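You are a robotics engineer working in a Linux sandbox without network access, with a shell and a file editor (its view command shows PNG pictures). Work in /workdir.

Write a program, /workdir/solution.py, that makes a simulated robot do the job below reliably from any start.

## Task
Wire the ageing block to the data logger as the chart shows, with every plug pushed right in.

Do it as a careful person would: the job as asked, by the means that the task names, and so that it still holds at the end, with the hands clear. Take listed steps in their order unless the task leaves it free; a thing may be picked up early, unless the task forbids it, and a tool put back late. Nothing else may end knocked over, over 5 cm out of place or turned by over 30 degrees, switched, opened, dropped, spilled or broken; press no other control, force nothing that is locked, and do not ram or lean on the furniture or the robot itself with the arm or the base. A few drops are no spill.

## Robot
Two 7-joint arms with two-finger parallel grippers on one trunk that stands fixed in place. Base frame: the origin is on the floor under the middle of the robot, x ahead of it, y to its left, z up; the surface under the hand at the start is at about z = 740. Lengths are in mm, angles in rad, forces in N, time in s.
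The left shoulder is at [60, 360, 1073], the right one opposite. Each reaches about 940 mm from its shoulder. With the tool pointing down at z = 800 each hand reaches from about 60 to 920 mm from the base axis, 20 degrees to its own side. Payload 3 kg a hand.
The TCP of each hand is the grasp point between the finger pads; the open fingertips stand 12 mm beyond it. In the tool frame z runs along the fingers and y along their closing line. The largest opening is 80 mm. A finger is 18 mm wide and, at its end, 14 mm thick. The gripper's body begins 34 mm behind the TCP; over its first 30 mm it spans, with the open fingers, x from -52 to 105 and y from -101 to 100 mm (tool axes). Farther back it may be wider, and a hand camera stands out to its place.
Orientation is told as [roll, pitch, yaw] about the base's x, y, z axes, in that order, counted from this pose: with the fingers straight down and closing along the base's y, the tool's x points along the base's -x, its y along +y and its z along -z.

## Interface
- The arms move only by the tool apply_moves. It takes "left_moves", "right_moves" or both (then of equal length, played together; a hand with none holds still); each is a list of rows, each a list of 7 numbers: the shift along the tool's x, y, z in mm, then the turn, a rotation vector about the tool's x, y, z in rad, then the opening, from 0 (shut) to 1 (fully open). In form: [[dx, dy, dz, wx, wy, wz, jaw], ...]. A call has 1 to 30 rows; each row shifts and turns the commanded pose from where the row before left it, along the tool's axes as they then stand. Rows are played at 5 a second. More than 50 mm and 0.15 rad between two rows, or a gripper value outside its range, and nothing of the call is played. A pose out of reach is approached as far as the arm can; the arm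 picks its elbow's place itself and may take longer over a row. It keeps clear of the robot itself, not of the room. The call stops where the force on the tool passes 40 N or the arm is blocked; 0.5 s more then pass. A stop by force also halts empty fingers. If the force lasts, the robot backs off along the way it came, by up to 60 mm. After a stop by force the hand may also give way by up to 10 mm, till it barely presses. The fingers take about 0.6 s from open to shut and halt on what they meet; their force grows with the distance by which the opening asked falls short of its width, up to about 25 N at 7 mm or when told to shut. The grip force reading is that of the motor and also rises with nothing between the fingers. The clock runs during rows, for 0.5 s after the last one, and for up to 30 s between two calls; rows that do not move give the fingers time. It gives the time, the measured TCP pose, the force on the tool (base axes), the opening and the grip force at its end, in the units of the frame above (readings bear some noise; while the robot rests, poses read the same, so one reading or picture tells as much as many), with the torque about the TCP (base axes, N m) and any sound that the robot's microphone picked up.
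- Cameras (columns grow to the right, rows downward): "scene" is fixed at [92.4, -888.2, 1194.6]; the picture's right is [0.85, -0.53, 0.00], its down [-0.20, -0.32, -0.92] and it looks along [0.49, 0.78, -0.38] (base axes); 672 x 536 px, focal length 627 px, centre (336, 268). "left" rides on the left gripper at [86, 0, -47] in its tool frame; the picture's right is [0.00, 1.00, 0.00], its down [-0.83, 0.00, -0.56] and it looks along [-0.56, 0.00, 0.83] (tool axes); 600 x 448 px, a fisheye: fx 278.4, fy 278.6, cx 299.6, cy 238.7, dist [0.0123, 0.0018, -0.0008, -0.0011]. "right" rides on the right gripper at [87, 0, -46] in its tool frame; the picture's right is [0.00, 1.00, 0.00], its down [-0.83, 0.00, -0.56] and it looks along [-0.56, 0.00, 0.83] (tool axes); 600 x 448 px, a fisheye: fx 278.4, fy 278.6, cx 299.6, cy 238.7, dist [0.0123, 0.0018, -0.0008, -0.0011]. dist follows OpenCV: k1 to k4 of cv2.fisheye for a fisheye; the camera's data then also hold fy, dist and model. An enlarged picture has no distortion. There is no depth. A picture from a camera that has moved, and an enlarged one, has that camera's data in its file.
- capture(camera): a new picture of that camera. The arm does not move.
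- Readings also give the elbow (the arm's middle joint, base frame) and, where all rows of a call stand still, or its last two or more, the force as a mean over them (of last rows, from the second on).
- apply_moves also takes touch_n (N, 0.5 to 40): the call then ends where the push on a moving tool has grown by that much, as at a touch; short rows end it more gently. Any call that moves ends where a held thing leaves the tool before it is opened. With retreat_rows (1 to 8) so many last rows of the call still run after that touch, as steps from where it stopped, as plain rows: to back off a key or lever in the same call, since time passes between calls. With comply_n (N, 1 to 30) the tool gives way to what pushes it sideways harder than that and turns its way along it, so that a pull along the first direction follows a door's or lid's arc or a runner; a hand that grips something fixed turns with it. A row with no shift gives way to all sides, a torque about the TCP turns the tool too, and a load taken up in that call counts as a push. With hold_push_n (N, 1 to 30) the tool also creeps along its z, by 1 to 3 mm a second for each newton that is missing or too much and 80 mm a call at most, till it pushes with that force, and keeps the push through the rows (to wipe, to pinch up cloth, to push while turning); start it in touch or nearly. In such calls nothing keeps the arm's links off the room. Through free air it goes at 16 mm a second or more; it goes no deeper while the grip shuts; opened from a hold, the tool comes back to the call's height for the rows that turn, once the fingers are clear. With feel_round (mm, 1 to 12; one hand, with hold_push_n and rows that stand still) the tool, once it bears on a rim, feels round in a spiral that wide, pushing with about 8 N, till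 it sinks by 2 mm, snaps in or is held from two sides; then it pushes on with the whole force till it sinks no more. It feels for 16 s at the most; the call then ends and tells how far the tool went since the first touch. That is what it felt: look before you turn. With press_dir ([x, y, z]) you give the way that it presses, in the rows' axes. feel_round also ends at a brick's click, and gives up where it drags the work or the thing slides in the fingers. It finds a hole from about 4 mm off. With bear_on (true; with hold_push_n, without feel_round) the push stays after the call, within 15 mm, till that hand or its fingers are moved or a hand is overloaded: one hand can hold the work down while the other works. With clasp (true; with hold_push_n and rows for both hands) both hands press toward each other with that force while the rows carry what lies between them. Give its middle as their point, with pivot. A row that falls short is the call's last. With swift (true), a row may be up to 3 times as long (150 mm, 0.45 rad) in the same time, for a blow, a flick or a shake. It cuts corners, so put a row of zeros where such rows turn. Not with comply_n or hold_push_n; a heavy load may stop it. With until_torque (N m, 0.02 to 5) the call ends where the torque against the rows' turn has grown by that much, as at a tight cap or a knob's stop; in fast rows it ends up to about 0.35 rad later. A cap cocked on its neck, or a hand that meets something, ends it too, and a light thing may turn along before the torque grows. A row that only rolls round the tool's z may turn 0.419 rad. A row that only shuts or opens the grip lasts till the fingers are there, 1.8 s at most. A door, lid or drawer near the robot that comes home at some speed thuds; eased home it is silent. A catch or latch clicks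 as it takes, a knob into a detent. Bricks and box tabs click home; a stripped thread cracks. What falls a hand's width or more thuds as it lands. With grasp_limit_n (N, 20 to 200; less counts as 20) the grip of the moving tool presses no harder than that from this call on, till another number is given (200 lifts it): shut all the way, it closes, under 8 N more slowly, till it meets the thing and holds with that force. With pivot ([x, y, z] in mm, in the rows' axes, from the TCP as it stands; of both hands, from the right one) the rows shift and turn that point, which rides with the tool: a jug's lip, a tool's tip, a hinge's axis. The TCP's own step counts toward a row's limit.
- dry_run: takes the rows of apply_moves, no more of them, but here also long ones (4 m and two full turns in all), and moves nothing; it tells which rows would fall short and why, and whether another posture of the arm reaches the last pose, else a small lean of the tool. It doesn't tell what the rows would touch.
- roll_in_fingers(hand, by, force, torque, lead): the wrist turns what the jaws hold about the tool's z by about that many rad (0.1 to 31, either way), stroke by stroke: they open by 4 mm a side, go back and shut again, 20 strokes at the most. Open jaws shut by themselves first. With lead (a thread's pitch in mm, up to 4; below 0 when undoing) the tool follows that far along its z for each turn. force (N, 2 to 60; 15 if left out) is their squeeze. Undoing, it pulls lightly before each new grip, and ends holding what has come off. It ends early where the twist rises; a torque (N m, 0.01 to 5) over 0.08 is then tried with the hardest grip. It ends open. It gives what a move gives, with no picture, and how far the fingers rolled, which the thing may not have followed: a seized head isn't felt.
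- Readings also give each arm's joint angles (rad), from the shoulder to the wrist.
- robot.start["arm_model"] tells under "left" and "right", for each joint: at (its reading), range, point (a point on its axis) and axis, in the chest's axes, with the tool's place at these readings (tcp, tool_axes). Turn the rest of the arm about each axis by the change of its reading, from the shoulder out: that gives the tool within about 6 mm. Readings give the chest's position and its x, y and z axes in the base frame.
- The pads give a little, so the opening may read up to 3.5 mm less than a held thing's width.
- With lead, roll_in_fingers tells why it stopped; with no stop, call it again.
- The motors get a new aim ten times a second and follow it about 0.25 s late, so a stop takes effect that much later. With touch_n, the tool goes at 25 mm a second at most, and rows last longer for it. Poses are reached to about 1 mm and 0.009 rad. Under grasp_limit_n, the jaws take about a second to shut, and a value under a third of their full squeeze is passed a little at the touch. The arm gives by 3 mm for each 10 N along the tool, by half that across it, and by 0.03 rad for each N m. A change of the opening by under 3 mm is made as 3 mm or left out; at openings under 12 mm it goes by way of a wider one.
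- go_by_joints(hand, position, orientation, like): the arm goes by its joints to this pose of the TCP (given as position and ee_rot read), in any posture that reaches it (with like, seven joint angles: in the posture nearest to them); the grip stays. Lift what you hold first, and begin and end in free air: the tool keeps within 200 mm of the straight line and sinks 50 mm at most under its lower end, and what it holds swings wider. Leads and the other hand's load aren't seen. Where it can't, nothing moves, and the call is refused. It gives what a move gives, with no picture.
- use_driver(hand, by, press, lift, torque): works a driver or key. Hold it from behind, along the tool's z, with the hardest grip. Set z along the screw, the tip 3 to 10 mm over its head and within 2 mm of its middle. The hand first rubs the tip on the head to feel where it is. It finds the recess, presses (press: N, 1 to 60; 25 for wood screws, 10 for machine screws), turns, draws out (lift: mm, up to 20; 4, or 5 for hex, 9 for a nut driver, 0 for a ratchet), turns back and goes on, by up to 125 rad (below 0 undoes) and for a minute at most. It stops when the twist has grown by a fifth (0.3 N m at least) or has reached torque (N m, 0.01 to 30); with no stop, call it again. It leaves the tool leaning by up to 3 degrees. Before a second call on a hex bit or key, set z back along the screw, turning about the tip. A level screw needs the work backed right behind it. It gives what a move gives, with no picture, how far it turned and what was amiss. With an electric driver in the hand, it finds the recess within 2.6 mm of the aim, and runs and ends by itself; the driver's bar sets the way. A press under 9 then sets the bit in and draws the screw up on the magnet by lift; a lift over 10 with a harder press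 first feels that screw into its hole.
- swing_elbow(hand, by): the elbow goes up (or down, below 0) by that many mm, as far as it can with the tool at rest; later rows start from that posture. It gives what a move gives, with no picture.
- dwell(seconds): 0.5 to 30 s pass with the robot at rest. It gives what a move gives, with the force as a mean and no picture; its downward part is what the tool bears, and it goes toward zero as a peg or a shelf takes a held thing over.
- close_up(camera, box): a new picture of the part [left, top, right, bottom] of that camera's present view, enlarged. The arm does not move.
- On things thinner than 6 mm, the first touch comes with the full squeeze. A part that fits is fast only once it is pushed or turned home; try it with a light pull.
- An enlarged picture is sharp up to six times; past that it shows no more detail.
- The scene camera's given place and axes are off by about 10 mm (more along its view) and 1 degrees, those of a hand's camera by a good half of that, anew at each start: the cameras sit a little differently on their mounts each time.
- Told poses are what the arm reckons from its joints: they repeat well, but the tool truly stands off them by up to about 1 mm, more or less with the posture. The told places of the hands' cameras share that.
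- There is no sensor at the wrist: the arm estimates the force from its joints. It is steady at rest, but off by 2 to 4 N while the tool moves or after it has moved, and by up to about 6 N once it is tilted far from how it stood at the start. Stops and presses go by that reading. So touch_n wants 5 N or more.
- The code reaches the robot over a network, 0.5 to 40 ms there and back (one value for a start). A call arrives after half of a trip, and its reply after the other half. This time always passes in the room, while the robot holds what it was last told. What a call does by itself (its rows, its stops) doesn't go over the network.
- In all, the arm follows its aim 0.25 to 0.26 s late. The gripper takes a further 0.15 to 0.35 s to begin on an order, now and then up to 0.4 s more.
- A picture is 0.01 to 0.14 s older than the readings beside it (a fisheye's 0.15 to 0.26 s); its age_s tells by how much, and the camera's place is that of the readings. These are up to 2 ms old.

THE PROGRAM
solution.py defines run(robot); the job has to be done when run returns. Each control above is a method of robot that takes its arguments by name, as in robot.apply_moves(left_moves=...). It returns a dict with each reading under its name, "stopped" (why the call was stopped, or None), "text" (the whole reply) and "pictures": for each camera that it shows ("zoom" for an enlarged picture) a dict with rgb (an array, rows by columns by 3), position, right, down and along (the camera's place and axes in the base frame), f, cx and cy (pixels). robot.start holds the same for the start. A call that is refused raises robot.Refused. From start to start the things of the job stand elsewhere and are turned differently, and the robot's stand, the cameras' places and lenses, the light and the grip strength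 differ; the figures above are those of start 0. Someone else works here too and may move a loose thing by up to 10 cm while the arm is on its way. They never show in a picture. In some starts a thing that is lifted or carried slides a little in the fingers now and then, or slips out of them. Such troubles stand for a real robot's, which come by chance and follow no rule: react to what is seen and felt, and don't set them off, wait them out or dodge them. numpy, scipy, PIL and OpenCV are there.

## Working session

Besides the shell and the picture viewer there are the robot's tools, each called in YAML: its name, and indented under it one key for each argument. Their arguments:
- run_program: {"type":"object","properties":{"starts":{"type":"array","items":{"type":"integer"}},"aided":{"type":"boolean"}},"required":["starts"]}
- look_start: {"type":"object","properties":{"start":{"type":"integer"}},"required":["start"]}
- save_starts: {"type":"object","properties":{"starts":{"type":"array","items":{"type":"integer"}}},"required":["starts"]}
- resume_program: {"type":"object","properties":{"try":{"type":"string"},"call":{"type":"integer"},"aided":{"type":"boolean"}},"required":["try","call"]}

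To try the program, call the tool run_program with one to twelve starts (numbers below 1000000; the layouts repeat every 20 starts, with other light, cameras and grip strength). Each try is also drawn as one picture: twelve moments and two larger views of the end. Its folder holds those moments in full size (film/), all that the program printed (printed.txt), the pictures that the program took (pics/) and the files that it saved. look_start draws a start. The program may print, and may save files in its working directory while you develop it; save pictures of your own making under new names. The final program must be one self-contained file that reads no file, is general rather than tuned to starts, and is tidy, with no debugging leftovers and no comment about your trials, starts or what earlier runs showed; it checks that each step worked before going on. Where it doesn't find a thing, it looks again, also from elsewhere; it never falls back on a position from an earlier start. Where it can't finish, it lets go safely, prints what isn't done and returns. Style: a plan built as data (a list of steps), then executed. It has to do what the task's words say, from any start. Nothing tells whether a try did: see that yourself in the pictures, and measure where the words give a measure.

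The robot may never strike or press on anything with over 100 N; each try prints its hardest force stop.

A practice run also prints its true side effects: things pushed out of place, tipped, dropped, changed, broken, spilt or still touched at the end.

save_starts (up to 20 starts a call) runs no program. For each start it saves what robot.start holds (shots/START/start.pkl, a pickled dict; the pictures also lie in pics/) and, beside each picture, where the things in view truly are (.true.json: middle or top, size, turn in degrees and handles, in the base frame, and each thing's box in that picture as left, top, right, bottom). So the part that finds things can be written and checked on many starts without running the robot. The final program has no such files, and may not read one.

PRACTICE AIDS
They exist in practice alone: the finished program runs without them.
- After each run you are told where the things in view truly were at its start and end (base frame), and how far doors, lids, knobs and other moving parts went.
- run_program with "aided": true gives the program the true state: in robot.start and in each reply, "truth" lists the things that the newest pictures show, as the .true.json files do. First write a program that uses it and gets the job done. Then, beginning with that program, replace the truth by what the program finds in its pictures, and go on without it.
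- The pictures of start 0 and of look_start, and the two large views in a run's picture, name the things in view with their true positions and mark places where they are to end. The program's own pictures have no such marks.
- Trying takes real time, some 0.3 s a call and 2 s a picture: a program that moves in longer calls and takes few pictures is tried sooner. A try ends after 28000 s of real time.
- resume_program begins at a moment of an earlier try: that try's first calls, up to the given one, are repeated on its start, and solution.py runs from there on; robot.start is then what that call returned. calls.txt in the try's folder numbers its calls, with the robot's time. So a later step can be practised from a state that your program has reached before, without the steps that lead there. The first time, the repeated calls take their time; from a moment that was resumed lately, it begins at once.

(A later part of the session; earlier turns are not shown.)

```bash
cd /workdir; cat src/c_chart.py src/d_leads.py
```

```text
# ---------------------------------------------------------------- the chart

CHART_WIDTH, CHART_HEIGHT, CHART_RISE, CHART_TILT = 420.0, 300.0, 251.0, 20.0
CHART_ROWS = -54.0 + 43.4 * np.arange(5)    # down from the board's middle
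SWATCH_SIDE, GLYPH_SIDE = 107.0, 155.0      # to either side of it


@dataclass
class Chart:
    middle: np.ndarray
    heading: float

    @property
    def axes(self):
        return body_axes(self.heading, -CHART_TILT)

    def patch(self, view, left, down, width, height):
        _, across, up = self.axes.T
        return view.sample(grid(self.middle + left * across - down * up, -across, -up, width, height, 2.0))

    def solids(self):
        """The board and its foot."""
        board = np.array([3.0, CHART_WIDTH / 2, CHART_HEIGHT / 2])
        return [Solid(self.middle, self.axes, board),
                Solid.spanning(at_height(self.middle, 0), body_axes(self.heading), (-88, -125, 0), (74, 125, 10))]


def find_chart(view, near):
    """The chart that stands within some 15 cm of `near`; None if the picture doesn't show it."""
    points = grid(np.zeros(2), np.array([1, 0]), np.array([0, 1]), CHART_WIDTH, CHART_HEIGHT, 1.0)
    side = np.abs(points[..., 0])
    off_row = np.abs(points[..., 1, None] - CHART_ROWS).min(axis=-1)
    ink = np.select([points[..., 1] < -111, (np.abs(side - SWATCH_SIDE) < 15) & (off_row < 9),
                     (np.abs(side - 70) < 24) & (off_row < 3), (np.abs(side - GLYPH_SIDE) < 12) & (off_row < 15),
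                     (side < 38) & (off_row < 8)], [80, 100, 100, 60, 55], 0)
    point, heading = at_height(near, CHART_RISE), 0.0
    for depths, turns, margins, scale in ((range(-150, 151, 15), range(-24, 25, 8), (200, 30), 0.2),
                                          (range(-16, 17, 4), range(-6, 7, 2), (20, 20), 0.5)):
        planes = [(point + [depth, 0, 0], heading + turn, -body_axes(heading + turn, -CHART_TILT)[:, 2])
                  for depth, turn in product(depths, turns)]
        score, point, heading = sweep(view, shrunk(-ink, scale), scale, planes, margins)
        if point is None:
            return None
    return Chart(point, heading) if score > 0.5 else None


def glyph(image):
    """The character in the middle of a grey picture, brought to a standard size."""
    ink = np.abs(image - np.median(image))
    count, parts, boxes, _ = cv2.connectedComponentsWithStats(np.uint8(ink > 0.45 * np.percentile(ink, 99)))
    if count < 2:
        return np.zeros(32 * 32)
    left, top, width, height, _ = boxes[1 + boxes[1:, 4].argmax()]
    gain = 26.0 / height
    shift = [[gain, 0, 15.5 - gain * (left + (width - 1) / 2)], [0, gain, 15.5 - gain * (top + (height - 1) / 2)]]
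    shape = cv2.GaussianBlur(cv2.warpAffine(ink, np.array(shift), (32, 32)), (0, 0), 1.0).ravel()
    return (shape - shape.mean()) / (shape.std() * 32)


def pair_off(likeness, names, least):
    """One name for each row of `likeness`; None unless each is that row's own clear best."""
    best = likeness.argmax(axis=1)
    if len(set(best)) < len(names) or likeness.max(axis=1).min() < least:
        return None
    return [names[index] for index in best]


def read_chart(chart, view, boxes):
    """{colour: (cell, channel)}; the characters are read by comparing them with the boxes' labels."""
    swatches = [np.median(chart.patch(view, SWATCH_SIDE, down, 20, 10), axis=(0, 1))
                / np.median(chart.patch(view, SWATCH_SIDE, down + 21, 20, 10), axis=(0, 1)) for down in CHART_ROWS]
    seen, known = (np.array(shades) / np.linalg.norm(shades, axis=1, keepdims=True)
                   for shades in (swatches, list(COLOURS.values())))
    columns = [pair_off(seen @ known.T, list(COLOURS), 0.95)]
    for box, left in zip(boxes, (GLYPH_SIDE, -GLYPH_SIDE)):
        seen = np.array([glyph(grey(chart.patch(view, left, down, 56, 43))) for down in CHART_ROWS])
        known = np.array([glyph(box.label_pattern(label)) for label in box.sockets])
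        columns.append(pair_off(seen @ known.T, box.sockets, 0.7))
    if None in columns:
        return None
    return {colour: (cell, channel) for colour, cell, channel in zip(*columns)}


# ---------------------------------------------------------------- plugs and cords

PLUG_HALF = np.array([PLUG_LENGTH, PLUG_WIDTH, PLUG_HEIGHT]) / 2
PLUG_ROUNDING = 1.2

# Points along a cuboid's twelve edges, as (edge direction, the two faces that meet, share of the way).
EDGE_WAYS, EDGE_SIDES, EDGE_SHARES = map(np.array, zip(*[
    (np.eye(3)[axis], np.insert(sides, axis, 0.0), share)
    for axis, count in enumerate((8, 8, 3)) for sides in product((-1.0, 1.0), repeat=2)
    for share in (np.arange(count) + 0.5) / count * 2 - 1]))


@dataclass
class Plug:
    """`centre` is the middle of the body; the pins point along `heading`."""
    colour: str
    centre: np.ndarray
    heading: float
    pitch: float = 0.0

    @property
    def axes(self):
        return body_axes(self.heading, self.pitch)

    def point(self, forward):
        return self.centre + forward * self.axes[:, 0]

    def solid(self):
        front, back = PLUG_LENGTH / 2 + PIN_LENGTH, PLUG_LENGTH / 2 + RELIEF_LENGTH
        return Solid.spanning(self.centre, self.axes, (-back, *-PLUG_HALF[1:]), (front, *PLUG_HALF[1:]))


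def likeness(shades, colour):
    """From 0 to 1: how much each pixel, given as a share of the table's, looks like a lead's colour."""
    level = grey(shades)
    tint = shades - level[..., None]
    if colour == "black":
        strength = np.linalg.norm(tint, axis=-1) / (level + 0.1)
        return np.clip(-np.log(level + 1e-3) / np.log(4.0), 0, 1) * np.clip(1.3 - 3.0 * strength, 0, 1)
    wanted = np.array(COLOURS[colour], np.float32) - np.mean(COLOURS[colour], dtype=np.float32)
    along = tint @ wanted / (wanted @ wanted)
    astray = np.linalg.norm(tint - along[..., None] * wanted, axis=-1) / np.linalg.norm(wanted)
    return np.clip(1.25 * (along - 1.5 * np.maximum(astray - 0.2 * along, 0)), 0, 1)


def outline_contrast(view, image, centres, axes, half, step):
    """For many places of a plug's body: how much `image` falls off across its outline."""
    inner = half - PLUG_ROUNDING
    points = (EDGE_SIDES + EDGE_SHARES[:, None] * EDGE_WAYS) * inner
    rays = points - np.einsum("nji,nj->ni", axes, view.position - centres)[:, None]
    outward = np.cross(EDGE_WAYS, rays)
    breadth = np.linalg.norm(outward, axis=-1, keepdims=True) + 1e-9
    outward *= np.sign((outward * EDGE_SIDES).sum(axis=-1, keepdims=True)) / breadth
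    on_outline = (rays * EDGE_SIDES + EDGE_WAYS).prod(axis=-1) < 0
    weights = on_outline * breadth[..., 0] * (EDGE_WAYS @ (inner / [8, 8, 3]))
    inside, outside = (
        view.sample(centres[:, None] + (points + (PLUG_ROUNDING + off) * outward) @ axes.transpose(0, 2, 1), image)
        for off in (-step, step))
    return ((inside - outside) * weights).sum(axis=1) / weights.sum(axis=1)


def fit_plug(view, image, guess, spread, stiffness=0.01, half=PLUG_HALF):
    """(plug, contrast): the place near `guess` whose outline fits a likeness image best.

    `spread` tells how far off the guess may be: forward, left, up, in heading and in pitch.
    """
    spread, random = np.array(spread, float), np.random.default_rng(0)
    tries = random.uniform(-1.5, 1.5, (1500, 5))
    for step in (2.5, 2.0, 1.5, 1.0, 0.8, 0.7, 0.7):
        changes = tries * spread
        centres = guess.centre + changes[:, :3] @ guess.axes.T
        angles = changes[:, 3:] + [guess.heading, guess.pitch]
        contrast = outline_contrast(view, image, centres, body_axes(*angles.T), half, step)
        order = np.argsort(stiffness * (tries[:, spread > 0] ** 2).sum(axis=1) - contrast)
        best = tries[order[:25]]
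        tries = np.r_[best, np.tile(best, (15, 1)) + 0.6 * (random.permutation(best, axis=0)[random.integers(25, size=375)]
                                                            - best[random.integers(25, size=375)])]
    first = order[0]
    return Plug(guess.colour, centres[first], wrap(angles[first, 0]), angles[first, 1]), float(contrast[first])


def fit_lying(view, image, guess, spread, stiffness=0.01):
    """The same for a plug on the table, which may lie on its side; the centre is given as if it lay flat."""
    fits = [fit_plug(view, image, replace(guess, centre=at_height(guess.centre, half[2])), spread, stiffness, half)
            for half in (PLUG_HALF, PLUG_HALF[[0, 2, 1]])]
    plug, contrast = fits[0] if fits[0][1] > 0.9 * fits[1][1] else fits[1]
    return replace(plug, centre=at_height(plug.centre, PLUG_HEIGHT / 2)), contrast


def reshaped(mask, *steps):
    """A mask after closing (size above 0) or opening (below 0) it with squares, step by step."""
    for size in steps:
        mask = cv2.morphologyEx(np.uint8(mask), cv2.MORPH_CLOSE if size > 0 else cv2.MORPH_OPEN, np.ones([abs(size)] * 2))
    return mask > 0


def flat_grid(middle, width, scale):
    return grid(middle, np.array([1, 0, 0]), np.array([0, 1, 0]), width, width, scale)


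def table_shade(view):
    """The colour of the table top in a picture that looks down on it."""
    points = flat_grid(at_height(view.position + [100, 0, 0], 0), 400, 0.2)
    colours = view.sample(points)[view.shows(points)]
    low, high = np.percentile(grey(colours), (55, 85))
    return np.median(colours[(grey(colours) >= low) & (grey(colours) <= high)], axis=0)


class TableMap:
    """The table as one picture shows it, laid out flat at a pixel to the mm."""

    def __init__(self, view, shade, solids, reach):
        self.view = view
        self.points = flat_grid(at_height(view.position, 3.0), 2 * reach, 1)
        self.shades = view.rgb.astype(np.float32) / shade
        self.flat = view.sample(self.points, self.shades)
        shown = view.shows(self.points)
        hidden = shown & (view.sample(self.points, view.covered(solids)) > 0)
        level = grey(self.flat)
        lit = cv2.blur(cv2.morphologyEx(level, cv2.MORPH_CLOSE, np.ones((45, 45))), (15, 15))
        tinted = np.linalg.norm(cv2.blur(self.flat - level[..., None], (3, 3)), axis=-1) > 0.12
        plain = shown & ~tinted & (level > 0.42) & (level < 1.5) & (level > 0.6 * lit)
        self.top = reshaped(plain | hidden, 11, -41, 91) & shown & ~hidden
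        self.bare = self.top & plain
        self.empty = self.bare | shown & ~hidden & ~self.top    # bare, or beyond the edge
        self.low = ~reshaped(~self.empty, -8)                   # nothing bulkier than a cord

    def at(self, layer, points):
        """A layer's values under some points; zero off the map."""
        pixels = np.round(np.asarray(points)[..., 1::-1] - self.points[0, 0, 1::-1]).astype(int)
        inside = ((pixels >= 0) & (pixels < len(layer))).all(axis=-1)
        return layer[tuple(np.moveaxis(np.clip(pixels, 0, len(layer) - 1), -1, 0))] * inside

    def plugs(self, colour):
        """The plugs of one colour that lie in view."""
        image = likeness(self.shades, colour)
        patch = reshaped((likeness(self.flat, colour) > 0.5) & self.top, 5)
        found = []
        for _ in range(6):
            _, deepest, _, (column, row) = cv2.minMaxLoc(cv2.distanceTransform(np.uint8(patch), cv2.DIST_L2, 5))
            if deepest < 5.5:
                break
            guess = Plug(colour, at_height(self.points[row, column], PLUG_HEIGHT / 2), 0.0)
            plug, contrast = fit_lying(self.view, image, guess, (9, 9, 0, 62, 0), stiffness=0.0)
            ends = [self.tail(image, replace(plug, heading=plug.heading + turn)) for turn in (0, 180)]
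            if contrast > 0.15 and max(ends) > 0.5:
                found.append(replace(plug, heading=wrap(plug.heading + 180 * np.argmax(ends))))
            patch &= ~self.behind([Solid(place.centre, place.axes, PLUG_HALF) for place in (guess, plug)])
        return found

    def behind(self, solids):
        """The part of the map that some cuboids hide."""
        mask, eye = np.zeros(self.top.shape, np.uint8), self.view.position
        for solid in solids:
            rays = solid.corners(1.5) - eye
            shadows = eye + rays * (self.points[0, 0, 2] - eye[2]) / rays[:, 2:]
            cv2.fillConvexPoly(mask, cv2.convexHull(np.int32(np.round(shadows - self.points[0, 0])[:, :2])), 1)
        return mask > 0

    def outside(self, layer, middle, heading, length, width):
        """The area, in square mm, of a rectangle that a layer does not cover."""
        points = grid(middle, ahead(heading), leftward(heading), length, width, 0.5)
        return 4 * int((self.at(layer, points) == 0).sum())

    def tail(self, image, plug):
        """How clearly the dark sleeve and then the cord leave the plug's back."""
        forward, left, _ = plug.axes.T
        sleeve = self.view.sample(grid(plug.point(-21.5), forward, left, 3, 3, 1), grey(self.shades)).mean()
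        cord = self.view.sample(grid(plug.point(-32), forward, left, 12, 9, 1), image).max(axis=0).mean()
        return (cord + np.clip(1.3 - 1.5 * sleeve, 0, 1)) / 2

    def cord(self, plug):
        """(point, heading toward the plug) every 6 mm along its cord, as far as it can be followed."""
        image = cv2.blur(likeness(self.flat, plug.colour) * self.top, (3, 3))
        point, heading, course, lost = plug.point(-26), plug.heading, [], 0
        turns, steps = np.arange(-40, 41, 4), np.arange(3, 19, 3)[:, None]
        while len(course) < 75 and lost < 4:
            ways = np.array([ahead(heading + turn) for turn in turns])
            evidence = self.at(image, point - steps * ways[:, None]) @ np.linspace(1.5, 0.5, 6) / 6
            best = np.argmax(evidence - 0.002 * np.abs(turns))
            point, heading = point - 6 * ways[best], heading + turns[best]
            lost = lost + 1 if evidence[best] < 0.2 else 0
            course.append((at_height(point, 2.0), heading))
        return course[:len(course) - lost]
```

```bash
cd /workdir; cat src/e_hand.py src/f_bench.py
```

```text
# ---------------------------------------------------------------- the hands

FULL_OPENING = 80.0
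ARM_SPAN = 700.0        # shoulder to wrist, a little short of stretched
WRIST_MIDDLE, WRIST_TURN = 43.0, 142.0
ROW_TURN = 7.5
HOME_JOINTS = [-2.25, 1.37, 2.08, 2.7, -1.03, 1.6, 0.5]     # rad; from here the arm gets all over the bench

# The gripper as cuboids in the tool frame: palm, front box, camera and wrist.
HAND_PARTS = [((-21, -103, -118), (21, 103, -37)), ((-53, -18, -88), (-21, 18, -42)),
              ((21, -18, -90), (113, 18, -52)), ((-55, -55, -330), (55, 55, -118))]


@dataclass
class Pose:
    position: np.ndarray
    yaw: float = 0.0
    lean: float = 0.0

    @property
    def axes(self):
        return tool_axes(self.yaw, self.lean)

    def shifted(self, shift):
        return replace(self, position=self.position + shift)

    def at(self, height):
        return replace(self, position=at_height(self.position, height))

    def steps_to(self, goal, stride, turn=ROW_TURN):
        """Evenly spaced poses up to `goal`, itself included."""
        way, yaw, lean = goal.position - self.position, goal.yaw - self.yaw, goal.lean - self.lean
        count = int(np.ceil(max(np.linalg.norm(way) / stride, np.hypot(yaw, lean) / turn, 1e-6)))
        return [Pose(self.position + way * part, self.yaw + yaw * part, self.lean + lean * part)
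                for part in np.arange(1, count + 1) / count]

    def solids(self, opening):
        """The room that the gripper takes up at this pose."""
        tips, knuckles = opening / 2 + 14, opening / 2 + 27
        parts = HAND_PARTS + [((-9, -tips, -5), (9, tips, 12)), ((-11, -knuckles, -37), (11, knuckles, -14))]
        axes = self.axes
        return [Solid.spanning(self.position, axes, low, high) for low, high in parts]


class Hand:
    """One arm with its gripper and camera."""

    def __init__(self, robot, name):
        self.robot, self.name = robot, name
        self.side = 1.0 if name == "left" else -1.0
        self.mount = np.zeros(7)
        self.shade = None       # the table's colour to this camera
        self.opening = FULL_OPENING
        self.reply = robot.start
        self.aim = self.tool
        self.yaw = 0.0
        camera, (position, axes) = View(robot.start["pictures"][name]), self.tool
        self.tool_from_camera = camera.axes @ (position - camera.position), camera.axes @ axes

    def reading(self, name):
        return np.array(self.reply[f"{self.name}_{name}"], float)

    @property
    def tool(self):
        turn = Rotation.from_euler("xyz", self.reading("ee_rot")).as_matrix()
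        return self.reading("position"), turn @ tool_axes(0, 0)

    @property
    def width(self):
        return float(self.reading("gripper_width"))

    @property
    def pose(self):
        position, axes = self.aim
        return Pose(position, self.yaw + wrap(yaw_of(axes) - self.yaw), lean_of(axes))

    @property
    def home(self):
        return Pose(at_height((370, 470 * self.side), 280))

    def fitted(self, pose):
        """The pose with the yaw that the wrist can take; None if it is out of the arm's reach."""
        along = pose.axes[:, 2]
        way = pose.position - 207 * along - [60, 360 * self.side, 1073]
        span = np.hypot(way @ along, np.linalg.norm(np.cross(way, along)) - 88)
        middle = bearing(way) - WRIST_MIDDLE * self.side
        turn = wrap(pose.yaw - middle)
        return replace(pose, yaw=middle + turn) if 215 < span < ARM_SPAN and abs(turn) < WRIST_TURN else None

    def rows(self, poses):
        (position, axes), rows = self.aim, []
        for pose in poses:
            turn = Rotation.from_matrix(axes.T @ pose.axes).as_rotvec()
            rows.append([*map(float, [*axes.T @ (pose.position - position), *turn]), self.opening / FULL_OPENING])
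            position, axes = pose.position, pose.axes
        return {f"{self.name}_moves": rows}

    def path(self, stations, *strides):
        legs = zip([self.pose, *stations], stations)
        return [pose for here, there in legs for pose in here.steps_to(there, *strides)]

    def manages(self, stations):
        """Whether the arm could go through the poses from where it is."""
        return "every row is in reach" in self.robot.dry_run(**self.rows(self.path(stations, 1000, 80)))["text"]

    def feel(self, *stations, stride=40.0, opening=None, settle=0, **options):
        """Go through the poses; returns why the arm stopped early, or None."""
        if opening is not None:
            self.opening = float(opening)
        poses = self.path(stations, stride) + [stations[-1]] * settle
        for first in range(0, len(poses), 30):
            batch = poses[first:first + 30]
            self.reply = self.robot.apply_moves(**self.rows(batch), **options)
            position, axes = self.tool
            self.yaw = min(batch[::-1], key=lambda pose: np.linalg.norm(pose.position - position)
                           + 100 * np.linalg.norm(pose.axes - axes)).yaw
            lag, twist = batch[-1].position - position, Rotation.from_matrix(axes.T @ batch[-1].axes).as_rotvec()
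            if self.reply["stopped"] or np.linalg.norm(lag) > 15 or np.linalg.norm(twist) > 0.1:
                self.aim = position, axes
                return self.reply["stopped"] or "it fell short"
            self.aim = position + lag / 2, axes @ Rotation.from_rotvec(twist / 2).as_matrix()
        return None

    def move(self, *stations, **options):
        stopped = self.feel(*stations, **options)
        if stopped:
            raise Trouble(f"the {self.name} arm stopped: {stopped}")

    def unwind(self):
        """At home: take up the usual posture again."""
        if np.abs(self.reading("joint angles") - HOME_JOINTS).max() > 1.0:
            self.reply = self.robot.go_by_joints(hand=self.name, position=self.reading("position").tolist(),
                                                 orientation=self.reading("ee_rot").tolist(), like=HOME_JOINTS)
            self.aim = self.tool

    def feel_for_hole(self, way):
        """Press lightly along `way` and feel round; tells whether what is held sank in."""
        self.reply = self.robot.apply_moves(**self.rows([self.pose] * 2), hold_push_n=10, feel_round=12,
                                            press_dir=(way @ self.aim[1]).tolist())
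        self.aim = self.tool
        return "sank" in (self.reply["stopped"] or "") or self.heard("snap")

    def heard(self, sound):
        return sound in self.reply.get("heard", "")

    def set_opening(self, opening):
        self.move(self.pose, opening=opening, settle=4)

    def fingers(self):
        position, axes = self.tool
        return [Solid(position + axes @ [0, side * (self.width / 2 + 14), -14], axes, np.array([11, 15, 26]))
                for side in (-1, 1)]

    def look(self, box=None):
        """A picture from the hand's camera, or an enlarged one of the part `box` of it."""
        if box is None:
            picture = self.robot.capture(camera=self.name)["pictures"][self.name]
        else:
            picture = self.robot.close_up(camera=self.name, box=box)["pictures"]["zoom"]
        camera = View(picture)
        offset, turn = self.tool_from_camera
        return View(picture, (camera.position + offset @ camera.axes, camera.axes.T @ turn), self.mount)


# ---------------------------------------------------------------- the bench

SAFE_HEIGHT = 165.0     # the fingers pass over both boxes


class Bench:
    """What is known about the bench, and the skills that work on it."""

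    def __init__(self, robot):
        self.hands = {name: Hand(robot, name) for name in ("left", "right")}
        self.block = Box("ageing block", "ABCDE", (160, 105, 30), firmness=35.0, clutter=21.0)
        self.logger = Box("data logger", "12345", (60, 160, 25), firmness=9.0)
        self.chart = None
        self.wiring = {}        # colour: (cell, channel)
        self.plugged = {}       # socket: colour
        self.lying = {}         # colour: its loose plugs, where they were last seen
        self.logger_start = None

    @property
    def boxes(self):
        return self.block, self.logger

    def box_of(self, socket):
        return self.block if socket in self.block.sockets else self.logger

    def seat(self, socket, colour=None, gap=0.0):
        return self.box_of(socket).seat(socket, colour, gap)

    def remember(self, box):
        box = box.placed(*box.middle[:2], box.heading)
        if box.name == self.block.name:
            self.block = box
            return
        if self.logger_start and np.linalg.norm(box.centre - self.logger.centre) > 35:
            self.logger_start = box     # farther than a nudge takes it: someone has given it a new place
        self.logger = box

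    # ------------------------------------------------------------ getting about

    def obstacles(self):
        solids = [solid for thing in (*self.boxes, self.chart)
                  if thing is not None and thing.middle is not None for solid in thing.solids()]
        return solids + [self.seat(socket, colour).solid() for socket, colour in self.plugged.items()]

    def clearance(self, poses, opening):
        obstacles = self.obstacles()
        return min(least_gap(pose.solids(opening), obstacles) for pose in poses) if obstacles else np.inf

    def route(self, hand, goal):
        """The stations to `goal`: straight if that is clear, else over the top of everything."""
        here = hand.pose
        raised = [pose.at(max(pose.position[2] - TABLE, SAFE_HEIGHT)) for pose in (here, goal)]
        drawn_back = [pose.shifted([-100, 0, 0]) for pose in raised]
        routes = [[goal], [*raised, goal], [raised[0], *drawn_back, raised[1], goal]]
        enough = min(15.0, self.clearance([here, goal], FULL_OPENING) - 0.5)
        margins = (self.clearance(hand.path(route, 20), FULL_OPENING) for route in routes)
        return next((route for route, margin in zip(routes, margins) if margin >= enough), routes[-1])

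    def other(self, hand):
        return self.hands["right" if hand.name == "left" else "left"]

    def park(self, hand):
        if np.linalg.norm(hand.pose.position - hand.home.position) > 20:
            hand.move(*self.route(hand, hand.home))
            hand.unwind()

    def travel(self, hand, goal, **options):
        self.park(self.other(hand))
        hand.move(*self.route(hand, goal), **options)

    def manages(self, hand, first, *rest):
        """Whether a hand could travel to a pose and go on through others."""
        self.park(self.other(hand))
        return hand.manages([*self.route(hand, first), *rest])

    def look_from(self, hand, pose, box=None, **options):
        self.travel(hand, pose, settle=2, **options)
        return hand.look(box)

    def facing(self, box):
        """A pose from which the camera sees a box's whole face, clear of the fingers."""
        return Pose(at_height(box.middle - 130 * ahead(box.heading), 150), box.heading, 38)

    # ------------------------------------------------------------ the survey

    def find_boxes(self, hand):
        for x, y, height in ((420, 0, 210), (380, 80, 250), (380, -120, 250), (500, 0, 270)):
            view = self.look_from(hand, Pose(at_height((x, y), height), 0, 32))
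            found = [search_box(box, view) for box in self.boxes]
            if None not in found:
                for box in found:
                    self.remember(box)
                return view
        raise Trouble("the ageing block and the data logger were not both found")

    def find_pads(self, hand):
        for x, y, lean in ((460, 480, -25), (420, 420, -35), (520, 540, -30), (480, 300, -40)):
            view = self.look_from(hand, Pose(at_height((x, y * hand.side), 260), 0, lean), opening=FULL_OPENING)
            pads = pad_corners(view, hand.width)
            if pads:
                mount, _, _ = fit_mount(view, pads, [], [])
                if np.linalg.norm(mount[:3]) < 45 and np.linalg.norm(mount[3:6]) < np.radians(3):
                    hand.mount = mount
                    return view, pads
        raise Trouble(f"the {hand.name} camera does not show the finger pads")

    def calibrate(self, name):
        """Work out how a hand's camera sits, from its own pads and from both socket rows."""
        hand = self.hands[name]
        pad_view, pads = self.find_pads(hand)
        hand.shade = table_shade(pad_view)
        views = [self.find_boxes(hand)]
        between = (self.block.middle + self.logger.middle) / 2
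        poses = [Pose(at_height(between - [50, 0, 0], 190), -25 * hand.side, 8), *map(self.facing, self.boxes)]
        views += [self.look_from(hand, pose) for pose in poses]
        boxes = [replace(box, face=None) for box in self.boxes]
        for reach in (12.0, 4.0):
            views = [view.remounted(hand.mount) for view in views]
            seen = [(view, [sightings(box, view, reach) for box in boxes]) for view in views]
            hand.mount, boxes, error = fit_mount(pad_view, pads, seen, boxes)
        if error > 0.7:
            raise Trouble(f"the {name} camera's pictures disagree by {error:.1f} mm")
        for box, view in zip(boxes, views[-2:]):
            view = view.remounted(hand.mount)
            box = refine_box(box, view, least=5)
            if box is None:
                raise Trouble("a socket row was not where it had just been seen")
            box.learn_face(view)
            self.remember(box)
        self.logger_start = self.logger_start or self.logger

    def study_chart(self):
        hand = self.hands["right"]
        near = (self.block.centre + self.logger.centre) / 2 + [220, 0, 0]
        for back, side, height in ((470, 0, 310), (520, -80, 290), (420, 80, 340)):
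            stand = at_height((max(near[0] - back, 400), near[1] + side), height)
            view = self.look_from(hand, Pose(stand, 0, 55), box=[130, 100, 470, 354])
            self.chart = find_chart(view, near)
            self.wiring = self.chart and read_chart(self.chart, view, self.boxes)
            if self.wiring:
                print("chart:", ", ".join(f"{cell}-{colour}-{channel}" for colour, (cell, channel) in self.wiring.items()))
                return
        raise Trouble("the chart could not be read")

    def note_boxes(self, view, wanted):
        """Bring the boxes' places up to date from a picture; returns the wanted one as seen, or None."""
        found = refine_box(wanted, view) or search_box(wanted, view)
        if found:
            self.remember(found)
        return found

    def relocate(self, hand, box):
        if not self.note_boxes(self.look_from(hand, self.facing(box)), box):
            self.find_boxes(hand)

    def overhead(self, hand, point, height):
        """A pose from which the hand's camera looks down on a point from `height`; None if there is none."""
        for back in (0.2, 0.45, 0.7, 1.0):
            pose = Pose(np.zeros(3), 0.0, np.degrees(np.arctan(back)) - 26)
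            pose = pose.shifted(at_height(point, height) - [back * height, 0, 0] - pose.axes @ [87, 0, -46])
            if hand.fitted(pose) and self.clearance([pose], FULL_OPENING) > 20 and self.manages(hand, pose):
                return pose
        return None

    def hand_for(self, point):
        return self.hands["left" if point[1] > 0 else "right"]

    def map_round(self, point):
        """A map of the table round a point; None if no camera gets there."""
        hand = self.hand_for(point)
        pose = self.overhead(hand, point, 300.0)
        if pose is None:
            return None
        view = self.look_from(hand, pose, opening=FULL_OPENING)
        return TableMap(view, hand.shade, self.obstacles() + hand.fingers(), 380)

    @property
    def forecourt(self):
        """The middle of the free table in front of the boxes."""
        return (self.block.middle + self.logger.middle) / 2 - [130, 0, 0]

    def lookouts(self):
        """Points to look down on, which between them cover the table."""
        return [self.forecourt + [forward, left, 0] for forward, left in (
            (100, 370), (100, -370), (0, 0), (300, 330), (300, -330), (-40, 200), (-40, -200), (100, 560), (100, -560))]

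    def survey_leads(self):
        for point in self.lookouts():
            table = self.map_round(point)
            for colour in self.wiring if table else ():
                plugs = table.plugs(colour)
                if len(plugs) > len(self.lying.get(colour, ())):
                    self.lying[colour] = plugs
            if self.lying.keys() == self.wiring.keys():
                return

    def find_plugs(self, colour):
        """(map, plugs): a lead's loose plugs, seen from close above."""
        points = [plug.centre for plug in self.lying.get(colour, ())] + self.lookouts()
        for _ in range(len(points) + 6):
            table = self.map_round(points.pop(0)) if points else None
            plugs = table.plugs(colour) if table else []
            near = [plug for plug in plugs if np.linalg.norm((plug.centre - table.view.position)[:2]) < 260]
            if near:
                self.lying[colour] = plugs
                return table, near
            points[:0] = [plug.centre for plug in plugs[:1]]
        raise Trouble(f"no loose {colour} plug was found")
```

```bash
cd /workdir; cat src/g_wiring.py
```

```text
# ---------------------------------------------------------------- getting hold of a plug

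GRIP_BACK, GRIP_RISE, GRIP_LEAN = 7.0, 9.7, 20.0    # the TCP from the middle of a plug's body
GRIP_OPENING, PINCH_OPENING, RELEASE_OPENING = 29.0, 16.0, 27.0
HOVER = 85.0
PULL_HEIGHT = 26.0      # pinching fingers pass over loose plugs
CARRY_HEIGHT = 125.0    # a held plug passes over the logger
CORD_SPAN = 400.0       # how far a plug may be taken from the other one's socket


def grip_pose(plug, about=0.0, lean=GRIP_LEAN):
    yaw = plug.heading + about
    return Pose(plug.centre - GRIP_BACK * lean / GRIP_LEAN * ahead(yaw) + GRIP_RISE * UP, yaw, lean)


@dataclass
class Grip:
    """A way to hold a plug by its sides.  Only the default one fits in front of a socket."""
    hand: Hand
    about: float = 0.0
    lean: float = GRIP_LEAN

    def on(self, plug):
        """The hand's pose; None if it is out of reach."""
        return self.hand.fitted(grip_pose(plug, self.about, self.lean))


def trailed(plug, length, start, end):
    """Where a plug comes to lie when its cord, held `length` from it, is drawn from `start` to `end`."""
    def following(point, leader, slack):
        way = at_height(point, 0) - at_height(leader, 0)
        return point - way * max(0.0, 1.0 - slack / (np.linalg.norm(way) + 1e-9))

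    back = PLUG_LENGTH / 2 + RELIEF_LENGTH
    centre, tail = plug.centre, plug.point(-back)
    for point in np.linspace(start, end, 12):
        tail = following(tail, point, length - back)
        centre = following(centre, tail, back)
    return Plug(plug.colour, centre, bearing(centre - tail))


class Fetcher(Bench):
    """The skills that get a plug off the table into a hand."""

    def __init__(self, robot):
        super().__init__(robot)
        self.held = None        # (grip, where it was picked up) for the plug that is in a hand
        self.snags = []         # places on the table where a grip has failed
        self.goes = 0           # how often the present plug has been gone for

    def fetch(self, colour, socket):
        """Get a plug of this colour into a hand that reaches the socket; returns the grip."""
        seat = self.seat(socket, gap=-8)
        placer = self.hand_for(seat.centre)
        for _ in range(6):
            table, plugs = self.find_plugs(colour)
            plugs.sort(key=lambda plug: np.linalg.norm(plug.centre - seat.centre))
            allowed, self.goes = 16 + 25 * self.goes, self.goes + 1
            free = [plug for plug in plugs if self.in_the_way(table, table.low, plug) < 12 and not self.snagged(plug.centre)]
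            for grip, plug in product((Grip(placer), Grip(self.other(placer))), free):
                if (self.in_the_way(table, table.empty, plug) < allowed and self.can_take(grip, plug, 4.0)
                        and self.can_bring(grip, plug, seat)):
                    self.pick(grip, plug)
                    return grip
            if not self.relay(free, Grip(placer)):
                self.draw_out(plugs, Grip(placer))
        raise Trouble(f"no {colour} plug could be brought within reach")

    @staticmethod
    def in_the_way(table, layer, plug):
        """How much of the table, where the fingers come down beside a plug, is not in a layer."""
        return table.outside(layer | table.behind([plug.solid()]), plug.point(-4), plug.heading, 26, GRIP_OPENING + 31)

    def snagged(self, point):
        return any(np.linalg.norm((point - snag)[:2]) < 8 for snag in self.snags)

    def can_take(self, grip, plug, margin):
        """Whether a hand reaches a plug on the table and has room there."""
        pose = grip.on(plug)
        return bool(pose and grip.hand.fitted(pose.at(CARRY_HEIGHT))
                    and self.clearance([pose, pose.shifted(40 * UP)], GRIP_OPENING) > margin)

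    def can_bring(self, grip, plug, place):
        start, end = grip.on(plug), grip.on(place)
        return bool(end) and self.manages(grip.hand, start.shifted(HOVER * UP), start, *self.haul(start, end), end)

    def tethered(self, colour, point, slack=0.0):
        """Whether a point is too far from the socket that holds the lead's other plug."""
        return any(np.linalg.norm(point - self.seat(socket).centre) > CORD_SPAN - slack
                   for socket, held in self.plugged.items() if held == colour)

    def pick(self, grip, plug):
        """Look at the plug once more from just above it, then take it."""
        hand = grip.hand
        view = self.look_from(hand, grip.on(plug).shifted(HOVER * UP), opening=GRIP_OPENING)
        seen, contrast = fit_lying(view, likeness(view.rgb / hand.shade, plug.colour), plug, (3, 3, 0, 5, 0))
        pose = grip.on(seen)
        self.snags.append(plug.centre)
        if contrast < 0.15 or pose is None:
            raise Trouble(f"the {plug.colour} plug is no longer where it was seen")
        hand.move(pose.shifted(25 * UP), stride=15)
        hand.feel(pose, stride=5, touch_n=7, settle=1)
        if hand.tool[0][2] > pose.position[2] + 3.5:
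            raise Trouble(f"the fingers met something above the {plug.colour} plug")
        hand.set_opening(0)
        if abs(hand.width - PLUG_HEIGHT + 0.7) < 1.5:
            self.snags.pop()
            self.topple(hand)
            raise Trouble(f"the {plug.colour} plug lay on its side")
        if abs(hand.width - PLUG_WIDTH + 0.7) > 1.2:
            width = hand.width
            hand.set_opening(max(GRIP_OPENING, width + 4))
            raise Trouble(f"the fingers shut to {width:.0f} mm, not on the {plug.colour} plug alone")
        self.snags.pop()
        self.held = grip, seen
        self.lying[plug.colour] = [other for other in self.lying[plug.colour] if other is not plug]

    def topple(self, hand):
        """Tip the plug that stands on its side between the fingers onto a flat face."""
        opening, start = GRIP_OPENING + 7, hand.pose.shifted(12 * UP)
        ends = [start.shifted(side * 29 * leftward(start.yaw) + 4 * UP) for side in (1, -1)]
        ends = [end for end in ends if self.clearance([end], opening) > 2] or [start]
        hand.set_opening(opening)
        hand.feel(start, ends[self.goes % len(ends)], stride=5)

    def haul(self, start, end):
        """The stations that take a held plug from one pose to over another, round the front of the boxes."""
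        start, end = start.at(CARRY_HEIGHT), end.at(CARRY_HEIGHT)
        lane = min(box.middle[0] for box in self.boxes) - 130
        back, over = (pose.shifted([min(0.0, lane - pose.position[0]), 0, 0]) for pose in (start, end))
        for route in ([start, end], [start, back, end]):
            poses = [pose for here, there in zip(route, route[1:]) for pose in here.steps_to(there, 20)]
            if self.clearance([pose.shifted(25 * (ahead(pose.yaw) - UP)) for pose in poses], PLUG_WIDTH) > 5:
                return route
        return [start, back, over, end]

    def carry(self, place):
        """Bring the held plug to over a place."""
        grip, plug = self.held
        if grip.on(place) is None:
            raise Trouble(f"the {grip.hand.name} hand does not reach where the {plug.colour} plug is to go")
        grip.hand.move(*self.haul(grip.hand.pose, grip.on(place)), stride=25, settle=2)
        if grip.hand.width < PLUG_WIDTH - 4:
            raise Trouble(f"the {plug.colour} plug has left the fingers")

    @staticmethod
    def lay_down(hand, pose):
        hand.feel(pose.shifted(25 * UP), stride=15)
        hand.feel(pose, stride=5, touch_n=7)
        hand.set_opening(hand.width + 9)
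        hand.move(hand.pose.shifted(50 * UP), stride=20)

    def put_down(self, spot):
        grip, _ = self.held
        self.lying[spot.colour].insert(0, spot)
        self.carry(spot)
        self.held = None
        self.lay_down(grip.hand, grip.on(spot).shifted(UP))

    def relay(self, plugs, taker):
        """Move a plug, held any way round, to a bare spot where `taker` works; tells whether that could be done."""
        grips = [Grip(hand, about, lean) for about, lean in product((0, 180), (0, GRIP_LEAN))
                 for hand in (taker.hand, self.other(taker.hand))]
        holds = [(grip, plug) for grip, plug in product(grips, plugs) if self.can_take(grip, plug, 4.0)]
        table = holds and self.map_round(self.forecourt)
        if not table:
            return False
        spots = [Plug(plugs[0].colour, at_height(self.forecourt + [forward, left, 0], PLUG_HEIGHT / 2), heading)
                 for forward, left, heading in product(range(-90, 91, 18), range(-340, 341, 20), (-30, 0, 30))]
        spots.sort(key=lambda spot: 4 * table.outside(table.bare, spot.centre, spot.heading, 64, 68)
                   + table.outside(table.bare, spot.centre, spot.heading, 110, 100)
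                   + 4 * abs(spot.heading) + np.linalg.norm(spot.centre - plugs[0].centre))
        spots = list(islice((spot for spot in spots if not self.tethered(spot.colour, spot.centre)
                             and self.can_take(taker, spot, 20.0)), 150))
        for grip, plug in holds:
            for spot in islice((spot for spot in spots if self.can_take(grip, spot, 10.0)), 3):
                if self.can_bring(grip, plug, spot) and (grip.hand is taker.hand or self.can_bring(taker, spot, spot)):
                    self.pick(grip, plug)
                    self.put_down(spot)
                    return True
        return False

    def pinches(self, table, plug):
        """(cost, hand, pose, length of cord up to the plug, its heading there) for places to pinch a cord."""
        course = table.cord(plug)
        free = table.bare | table.behind([Solid(point, body_axes(heading), np.array([5, 2.5, 2])) for point, heading in course])
        for index in range(3, min(len(course), 50), 2):
            (point, heading), length = course[index], 32 + 6 * index
            for hand in self.hands.values() if not self.snagged(point) else ():
                for skew, about, lean in product((0, -25, 25, -45, 45), (0, 180), (0, 20)):
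                    pose = hand.fitted(Pose(at_height(point, 13.5 + lean / 10), heading + skew + about, lean))
                    if pose and self.clearance([pose, pose.shifted(40 * UP)], PINCH_OPENING) > 5:
                        litter = table.outside(free, point, pose.yaw, 24, PINCH_OPENING + 30)
                        yield 0.3 * length + abs(skew) + 2 * litter, hand, pose, length, heading
                        break

    def awkwardness(self, table, free, spot, taker):
        """How badly a plug would lie at a spot."""
        room = min(30.0, self.clearance([grip_pose(spot)], GRIP_OPENING))
        reach = 0 if taker.on(spot) else 40 if Grip(self.other(taker.hand)).on(spot) else 100
        return (5 * (30 - room) + reach + table.outside(free, spot.centre, spot.heading, 60, 70) / 6
                + table.outside(table.top, spot.centre - [50, 0, 0], 0, 100, 100) / 15)

    def pulls(self, table, plug, taker):
        """(cost, hand, pinch, end, spot): for the best few pinches, the straight pull that does most good."""
        free = table.bare | table.behind([plug.solid()] + [
            Solid(point, body_axes(heading), np.array([5, 2.5, 2])) for point, heading in table.cord(plug)[:40]])
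        for cost, hand, pinch, length, heading in sorted(self.pinches(table, plug), key=lambda pinch: pinch[0])[:6]:
            rated = []
            for turn in range(-150, 181, 30):
                for distance in range(40, 281, 30):
                    end = pinch.at(PULL_HEIGHT).shifted(-distance * ahead(heading + turn))
                    fitted = hand.fitted(end)
                    if (not fitted or abs(fitted.yaw - end.yaw) > 1 or end.position[0] < 260 or self.clearance([end], 0) < 4
                            or self.tethered(plug.colour, end.position, length - 40)):
                        break
                    spot = trailed(plug, length, pinch.position, end.position)
                    if np.linalg.norm(spot.centre - plug.centre) > 25:
                        rated.append((cost + 0.4 * (distance + abs(turn)) + self.awkwardness(table, free, spot, taker),
                                      hand, pinch, end, spot))
            yield from sorted(rated, key=lambda pull: pull[0])[:2]

    def draw_out(self, plugs, taker):
        """Pull a plug that the hands cannot get at toward the open, by its cord."""
        table = self.map_round(plugs[0].centre - [70, 0, 0])
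        pulls = [pull for plug in plugs if table for pull in self.pulls(table, plug, taker)]
        for _, hand, pinch, end, spot in sorted(pulls, key=lambda pull: pull[0]):
            if self.manages(hand, pinch.shifted(HOVER * UP), pinch, end):
                self.lying[spot.colour] = [spot]
                return self.pull(hand, pinch, end)
        self.snags.clear()
        raise Trouble(f"the {plugs[0].colour} lead lies where the hands get at neither plug nor cord")

    def pull(self, hand, pinch, end):
        self.snags.append(pinch.position)
        self.travel(hand, pinch.shifted(HOVER * UP), opening=PINCH_OPENING)
        hand.move(pinch.shifted(20 * UP), stride=12)
        hand.feel(pinch, stride=5, touch_n=7)
        hand.set_opening(0)
        if hand.width > 1.0:
            hand.feel(pinch.at(PULL_HEIGHT), end, stride=15)
        self.lay_down(hand, hand.pose.at(17))


# ---------------------------------------------------------------- plugging in

PLUG_PUSH = 14.0    # N that a straight plug needs

# A plug jams when it is over 2 degrees askew, and its cord tends to tip it nose up in the fingers.
# These are the changes of lean and yaw with which it is offered, one after the other.
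TILTS = [(-1.5, 0.0), (-5.0, 0.0), (1.5, 0.0), (-1.5, 2.0), (-1.5, -2.0)]


class Wirer(Fetcher):
    """The skills that get a plug into its socket."""

    def connect(self, colour, socket):
        if self.plugged.get(socket) != colour:
            self.make_room(socket)
            self.insert(self.fetch(colour, socket), colour, socket)
            self.goes, self.snags = 0, []

    def crowding(self, logger, sockets):
        """For each socket, how much more room the hand needs beside the other box."""
        boxes = (self.block, logger), (logger, self.block)
        return np.array([max(0.0, 8.0 - least_gap(grip_pose(box.seat(socket)).solids(0)[:1], other.solids()[:1]))
                         for socket in sockets for box, other in boxes if socket in box.sockets])

    def make_room(self, socket):
        """The hand is wider than a socket row's margin, so the other box must not stand too proud."""
        waiting = [socket] + [other for box in self.boxes for other in box.sockets if other not in self.plugged]
        weights = np.r_[10.0, np.full(len(waiting) - 1, 0.5)]
        for _ in range(10):
            if self.crowding(self.logger, [socket])[0] < 3.0:
                return
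            self.nudge(lambda logger: weights @ self.crowding(logger, waiting) + self.strayed(logger) ** 2 / 60)
        raise Trouble(f"there is no room for the hand at socket {socket}")

    def strayed(self, logger):
        """How far the logger is from its first place; a degree of turn counts as 1.6 mm."""
        return max(np.linalg.norm(logger.centre - self.logger_start.centre),
                   1.6 * abs(logger.heading - self.logger_start.heading))

    def nudge(self, cost):
        """One stroke of the shut fingers against the logger's top edge, the one that lowers `cost` most."""
        self.relocate(self.hands["right"], self.logger)
        others = [solid for thing in (self.block, self.chart) for solid in thing.solids()]
        best, choice = cost(self.logger), None
        for way, left in product((1, -1), range(-80, 81, 20)):
            logger, (start, _) = self.logger, self.logger.stroke(way, left, 0)
            hand = next((self.hands[name] for name in ("right", "left") if self.hands[name].fitted(start)), None)
            if hand is None or self.clearance(start.at(SAFE_HEIGHT).steps_to(start, 20), 0) < 3:
                continue
            room = min(4.0, least_gap(logger.solids(), others))
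            for length in range(4, 130, 4):
                logger = logger.pushed(way, left, 4)
                if least_gap(logger.solids(), others) < room:
                    break
                if cost(logger) + 0.05 * length < best:
                    best, choice = cost(logger) + 0.05 * length, (hand, way, left, length)
        if choice is None:
            raise Trouble("the logger cannot be shifted the way it has to go")
        hand, way, left, length = choice
        start, end = self.logger.stroke(way, left, min(length, 36))
        self.travel(hand, start.at(SAFE_HEIGHT), opening=0)
        hand.move(start, stride=10, touch_n=12)
        hand.feel(end, stride=4)
        clear = hand.pose.shifted(-12 * way * ahead(self.logger.heading))
        hand.move(clear, clear.at(SAFE_HEIGHT), stride=20)
        self.relocate(hand, self.logger)

    def insert(self, grip, colour, socket):
        hand = grip.hand
        for lean, yaw in TILTS:
            self.carry(self.seat(socket, gap=60))
            box = self.note_boxes(hand.look(), self.box_of(socket))
            if box is None:
                raise Trouble(f"the {self.box_of(socket).name} is not where it was")
            seat, way = self.seat(socket), ahead(box.heading)
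            home = grip.on(seat)
            if home is None or self.crowding(self.logger, [socket])[0] > 7.0:
                raise Trouble(f"the hand no longer gets to socket {socket}")
            home = Pose(home.position - 40 * np.radians(yaw) * leftward(box.heading), home.yaw + yaw, home.lean + lean)
            gate = home.shifted(-38 * way)
            hand.move(gate.at(CARRY_HEIGHT), gate.shifted(15 * UP), gate, gate.shifted(16 * way), stride=10, settle=1)
            entered = hand.feel_for_hole(way) and (home.position - hand.tool[0]) @ way < PIN_LENGTH
            if entered and self.push_home(hand, way, box.firmness):
                self.plugged[socket], self.held = colour, None
                return self.let_go(hand, way)
            hand.move(hand.pose.shifted(-30 * way), stride=5)
            if not entered:
                raise Trouble(f"the {colour} plug did not find socket {socket}")
        raise Trouble(f"the {colour} plug did not snap into socket {socket}")

    @staticmethod
    def push_home(hand, way, firmness):
        """Short steps, which end before the box slides; tells whether the plug was heard to snap in."""
        start, excess = hand.pose, 0.0
        for depth in range(4, 17, 2):
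            if hand.heard("snap") or excess > firmness or hand.feel(start.shifted(depth * way), stride=2.5, settle=1):
                break
            excess += max(0.0, -hand.reading("force") @ way - PLUG_PUSH)
        return hand.heard("snap")

    @staticmethod
    def let_go(hand, way):
        hand.move(replace(hand.pose, position=hand.tool[0] + 0.5 * way), settle=1)
        hand.set_opening(RELEASE_OPENING)
        hand.move(hand.pose.shifted(40 * UP - 8 * way), stride=12)

    def inspect(self):
        """Look along both socket rows, and forget every plug that is not seen in its socket."""
        for box in self.boxes:
            hand = self.hand_for(box.middle)
            pose = Pose(at_height(box.middle - 70 * ahead(box.heading), 160), box.heading, 15)
            view = self.look_from(hand, pose, opening=FULL_OPENING)
            seen = self.note_boxes(view, box)
            if seen is None:
                raise Trouble(f"the {box.name} is not where it was")
            for socket in sorted(set(box.sockets) & set(self.plugged)):
                seat = seen.seat(socket, self.plugged[socket])
                plug, contrast = fit_plug(view, likeness(view.rgb / hand.shade, seat.colour),
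                                          seen.seat(socket, seat.colour, 3), (5, 0.5, 0.2, 1, 1))
                L("   seated", socket, seat.colour, (seat.centre - plug.centre) @ seat.axes[:, 0], contrast)

    def recover(self):
        """Put back whatever a hand still holds, bring both hands clear and see where the logger is."""
        if self.held:
            grip, place = self.held
            if grip.hand.width > PLUG_WIDTH - 4:
                grip.hand.feel(grip.hand.pose.shifted(-20 * ahead(grip.hand.pose.yaw)), stride=10)
                self.put_down(place)
            self.held = None
        for hand in self.hands.values():
            hand.feel(hand.pose.at(max(SAFE_HEIGHT, hand.pose.position[2] - TABLE)), stride=15)
        self.withdraw()
        if self.logger_start:
            self.relocate(self.hands["right"], self.logger)

    def withdraw(self):
        for hand in self.hands.values():
            self.park(hand)


# ---------------------------------------------------------------- the plan

SURVEY = [("calibrate", "left"), ("calibrate", "right"), ("study_chart",), ("survey_leads",)]


def wiring_steps(bench):
    """Leads nearest the boxes go first, and each goes to the nearer box first."""
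    def place(colour):
        return np.mean([plug.centre for plug in bench.lying.get(colour, ())] or [bench.forecourt + [0, 999, 0]], axis=0)

    colours = sorted(bench.wiring, key=lambda colour: abs(place(colour)[1] - bench.forecourt[1]))
    return [("connect", colour, socket) for colour in colours for socket in sorted(
        bench.wiring[colour], key=lambda socket: np.linalg.norm(bench.seat(socket).centre - place(colour)))]


def attempt(bench, step, tries=5):
    """Carry out one step, tidying up after each failure; tells whether it worked."""
    name, *arguments = step
    troubled = False
    for _ in range(tries):
        try:
            if troubled:
                bench.recover()
            getattr(bench, name)(*arguments)
            return True
        except Trouble as trouble:
            print(f"{' '.join(step)}: {trouble}")
            troubled = True
    return False
```

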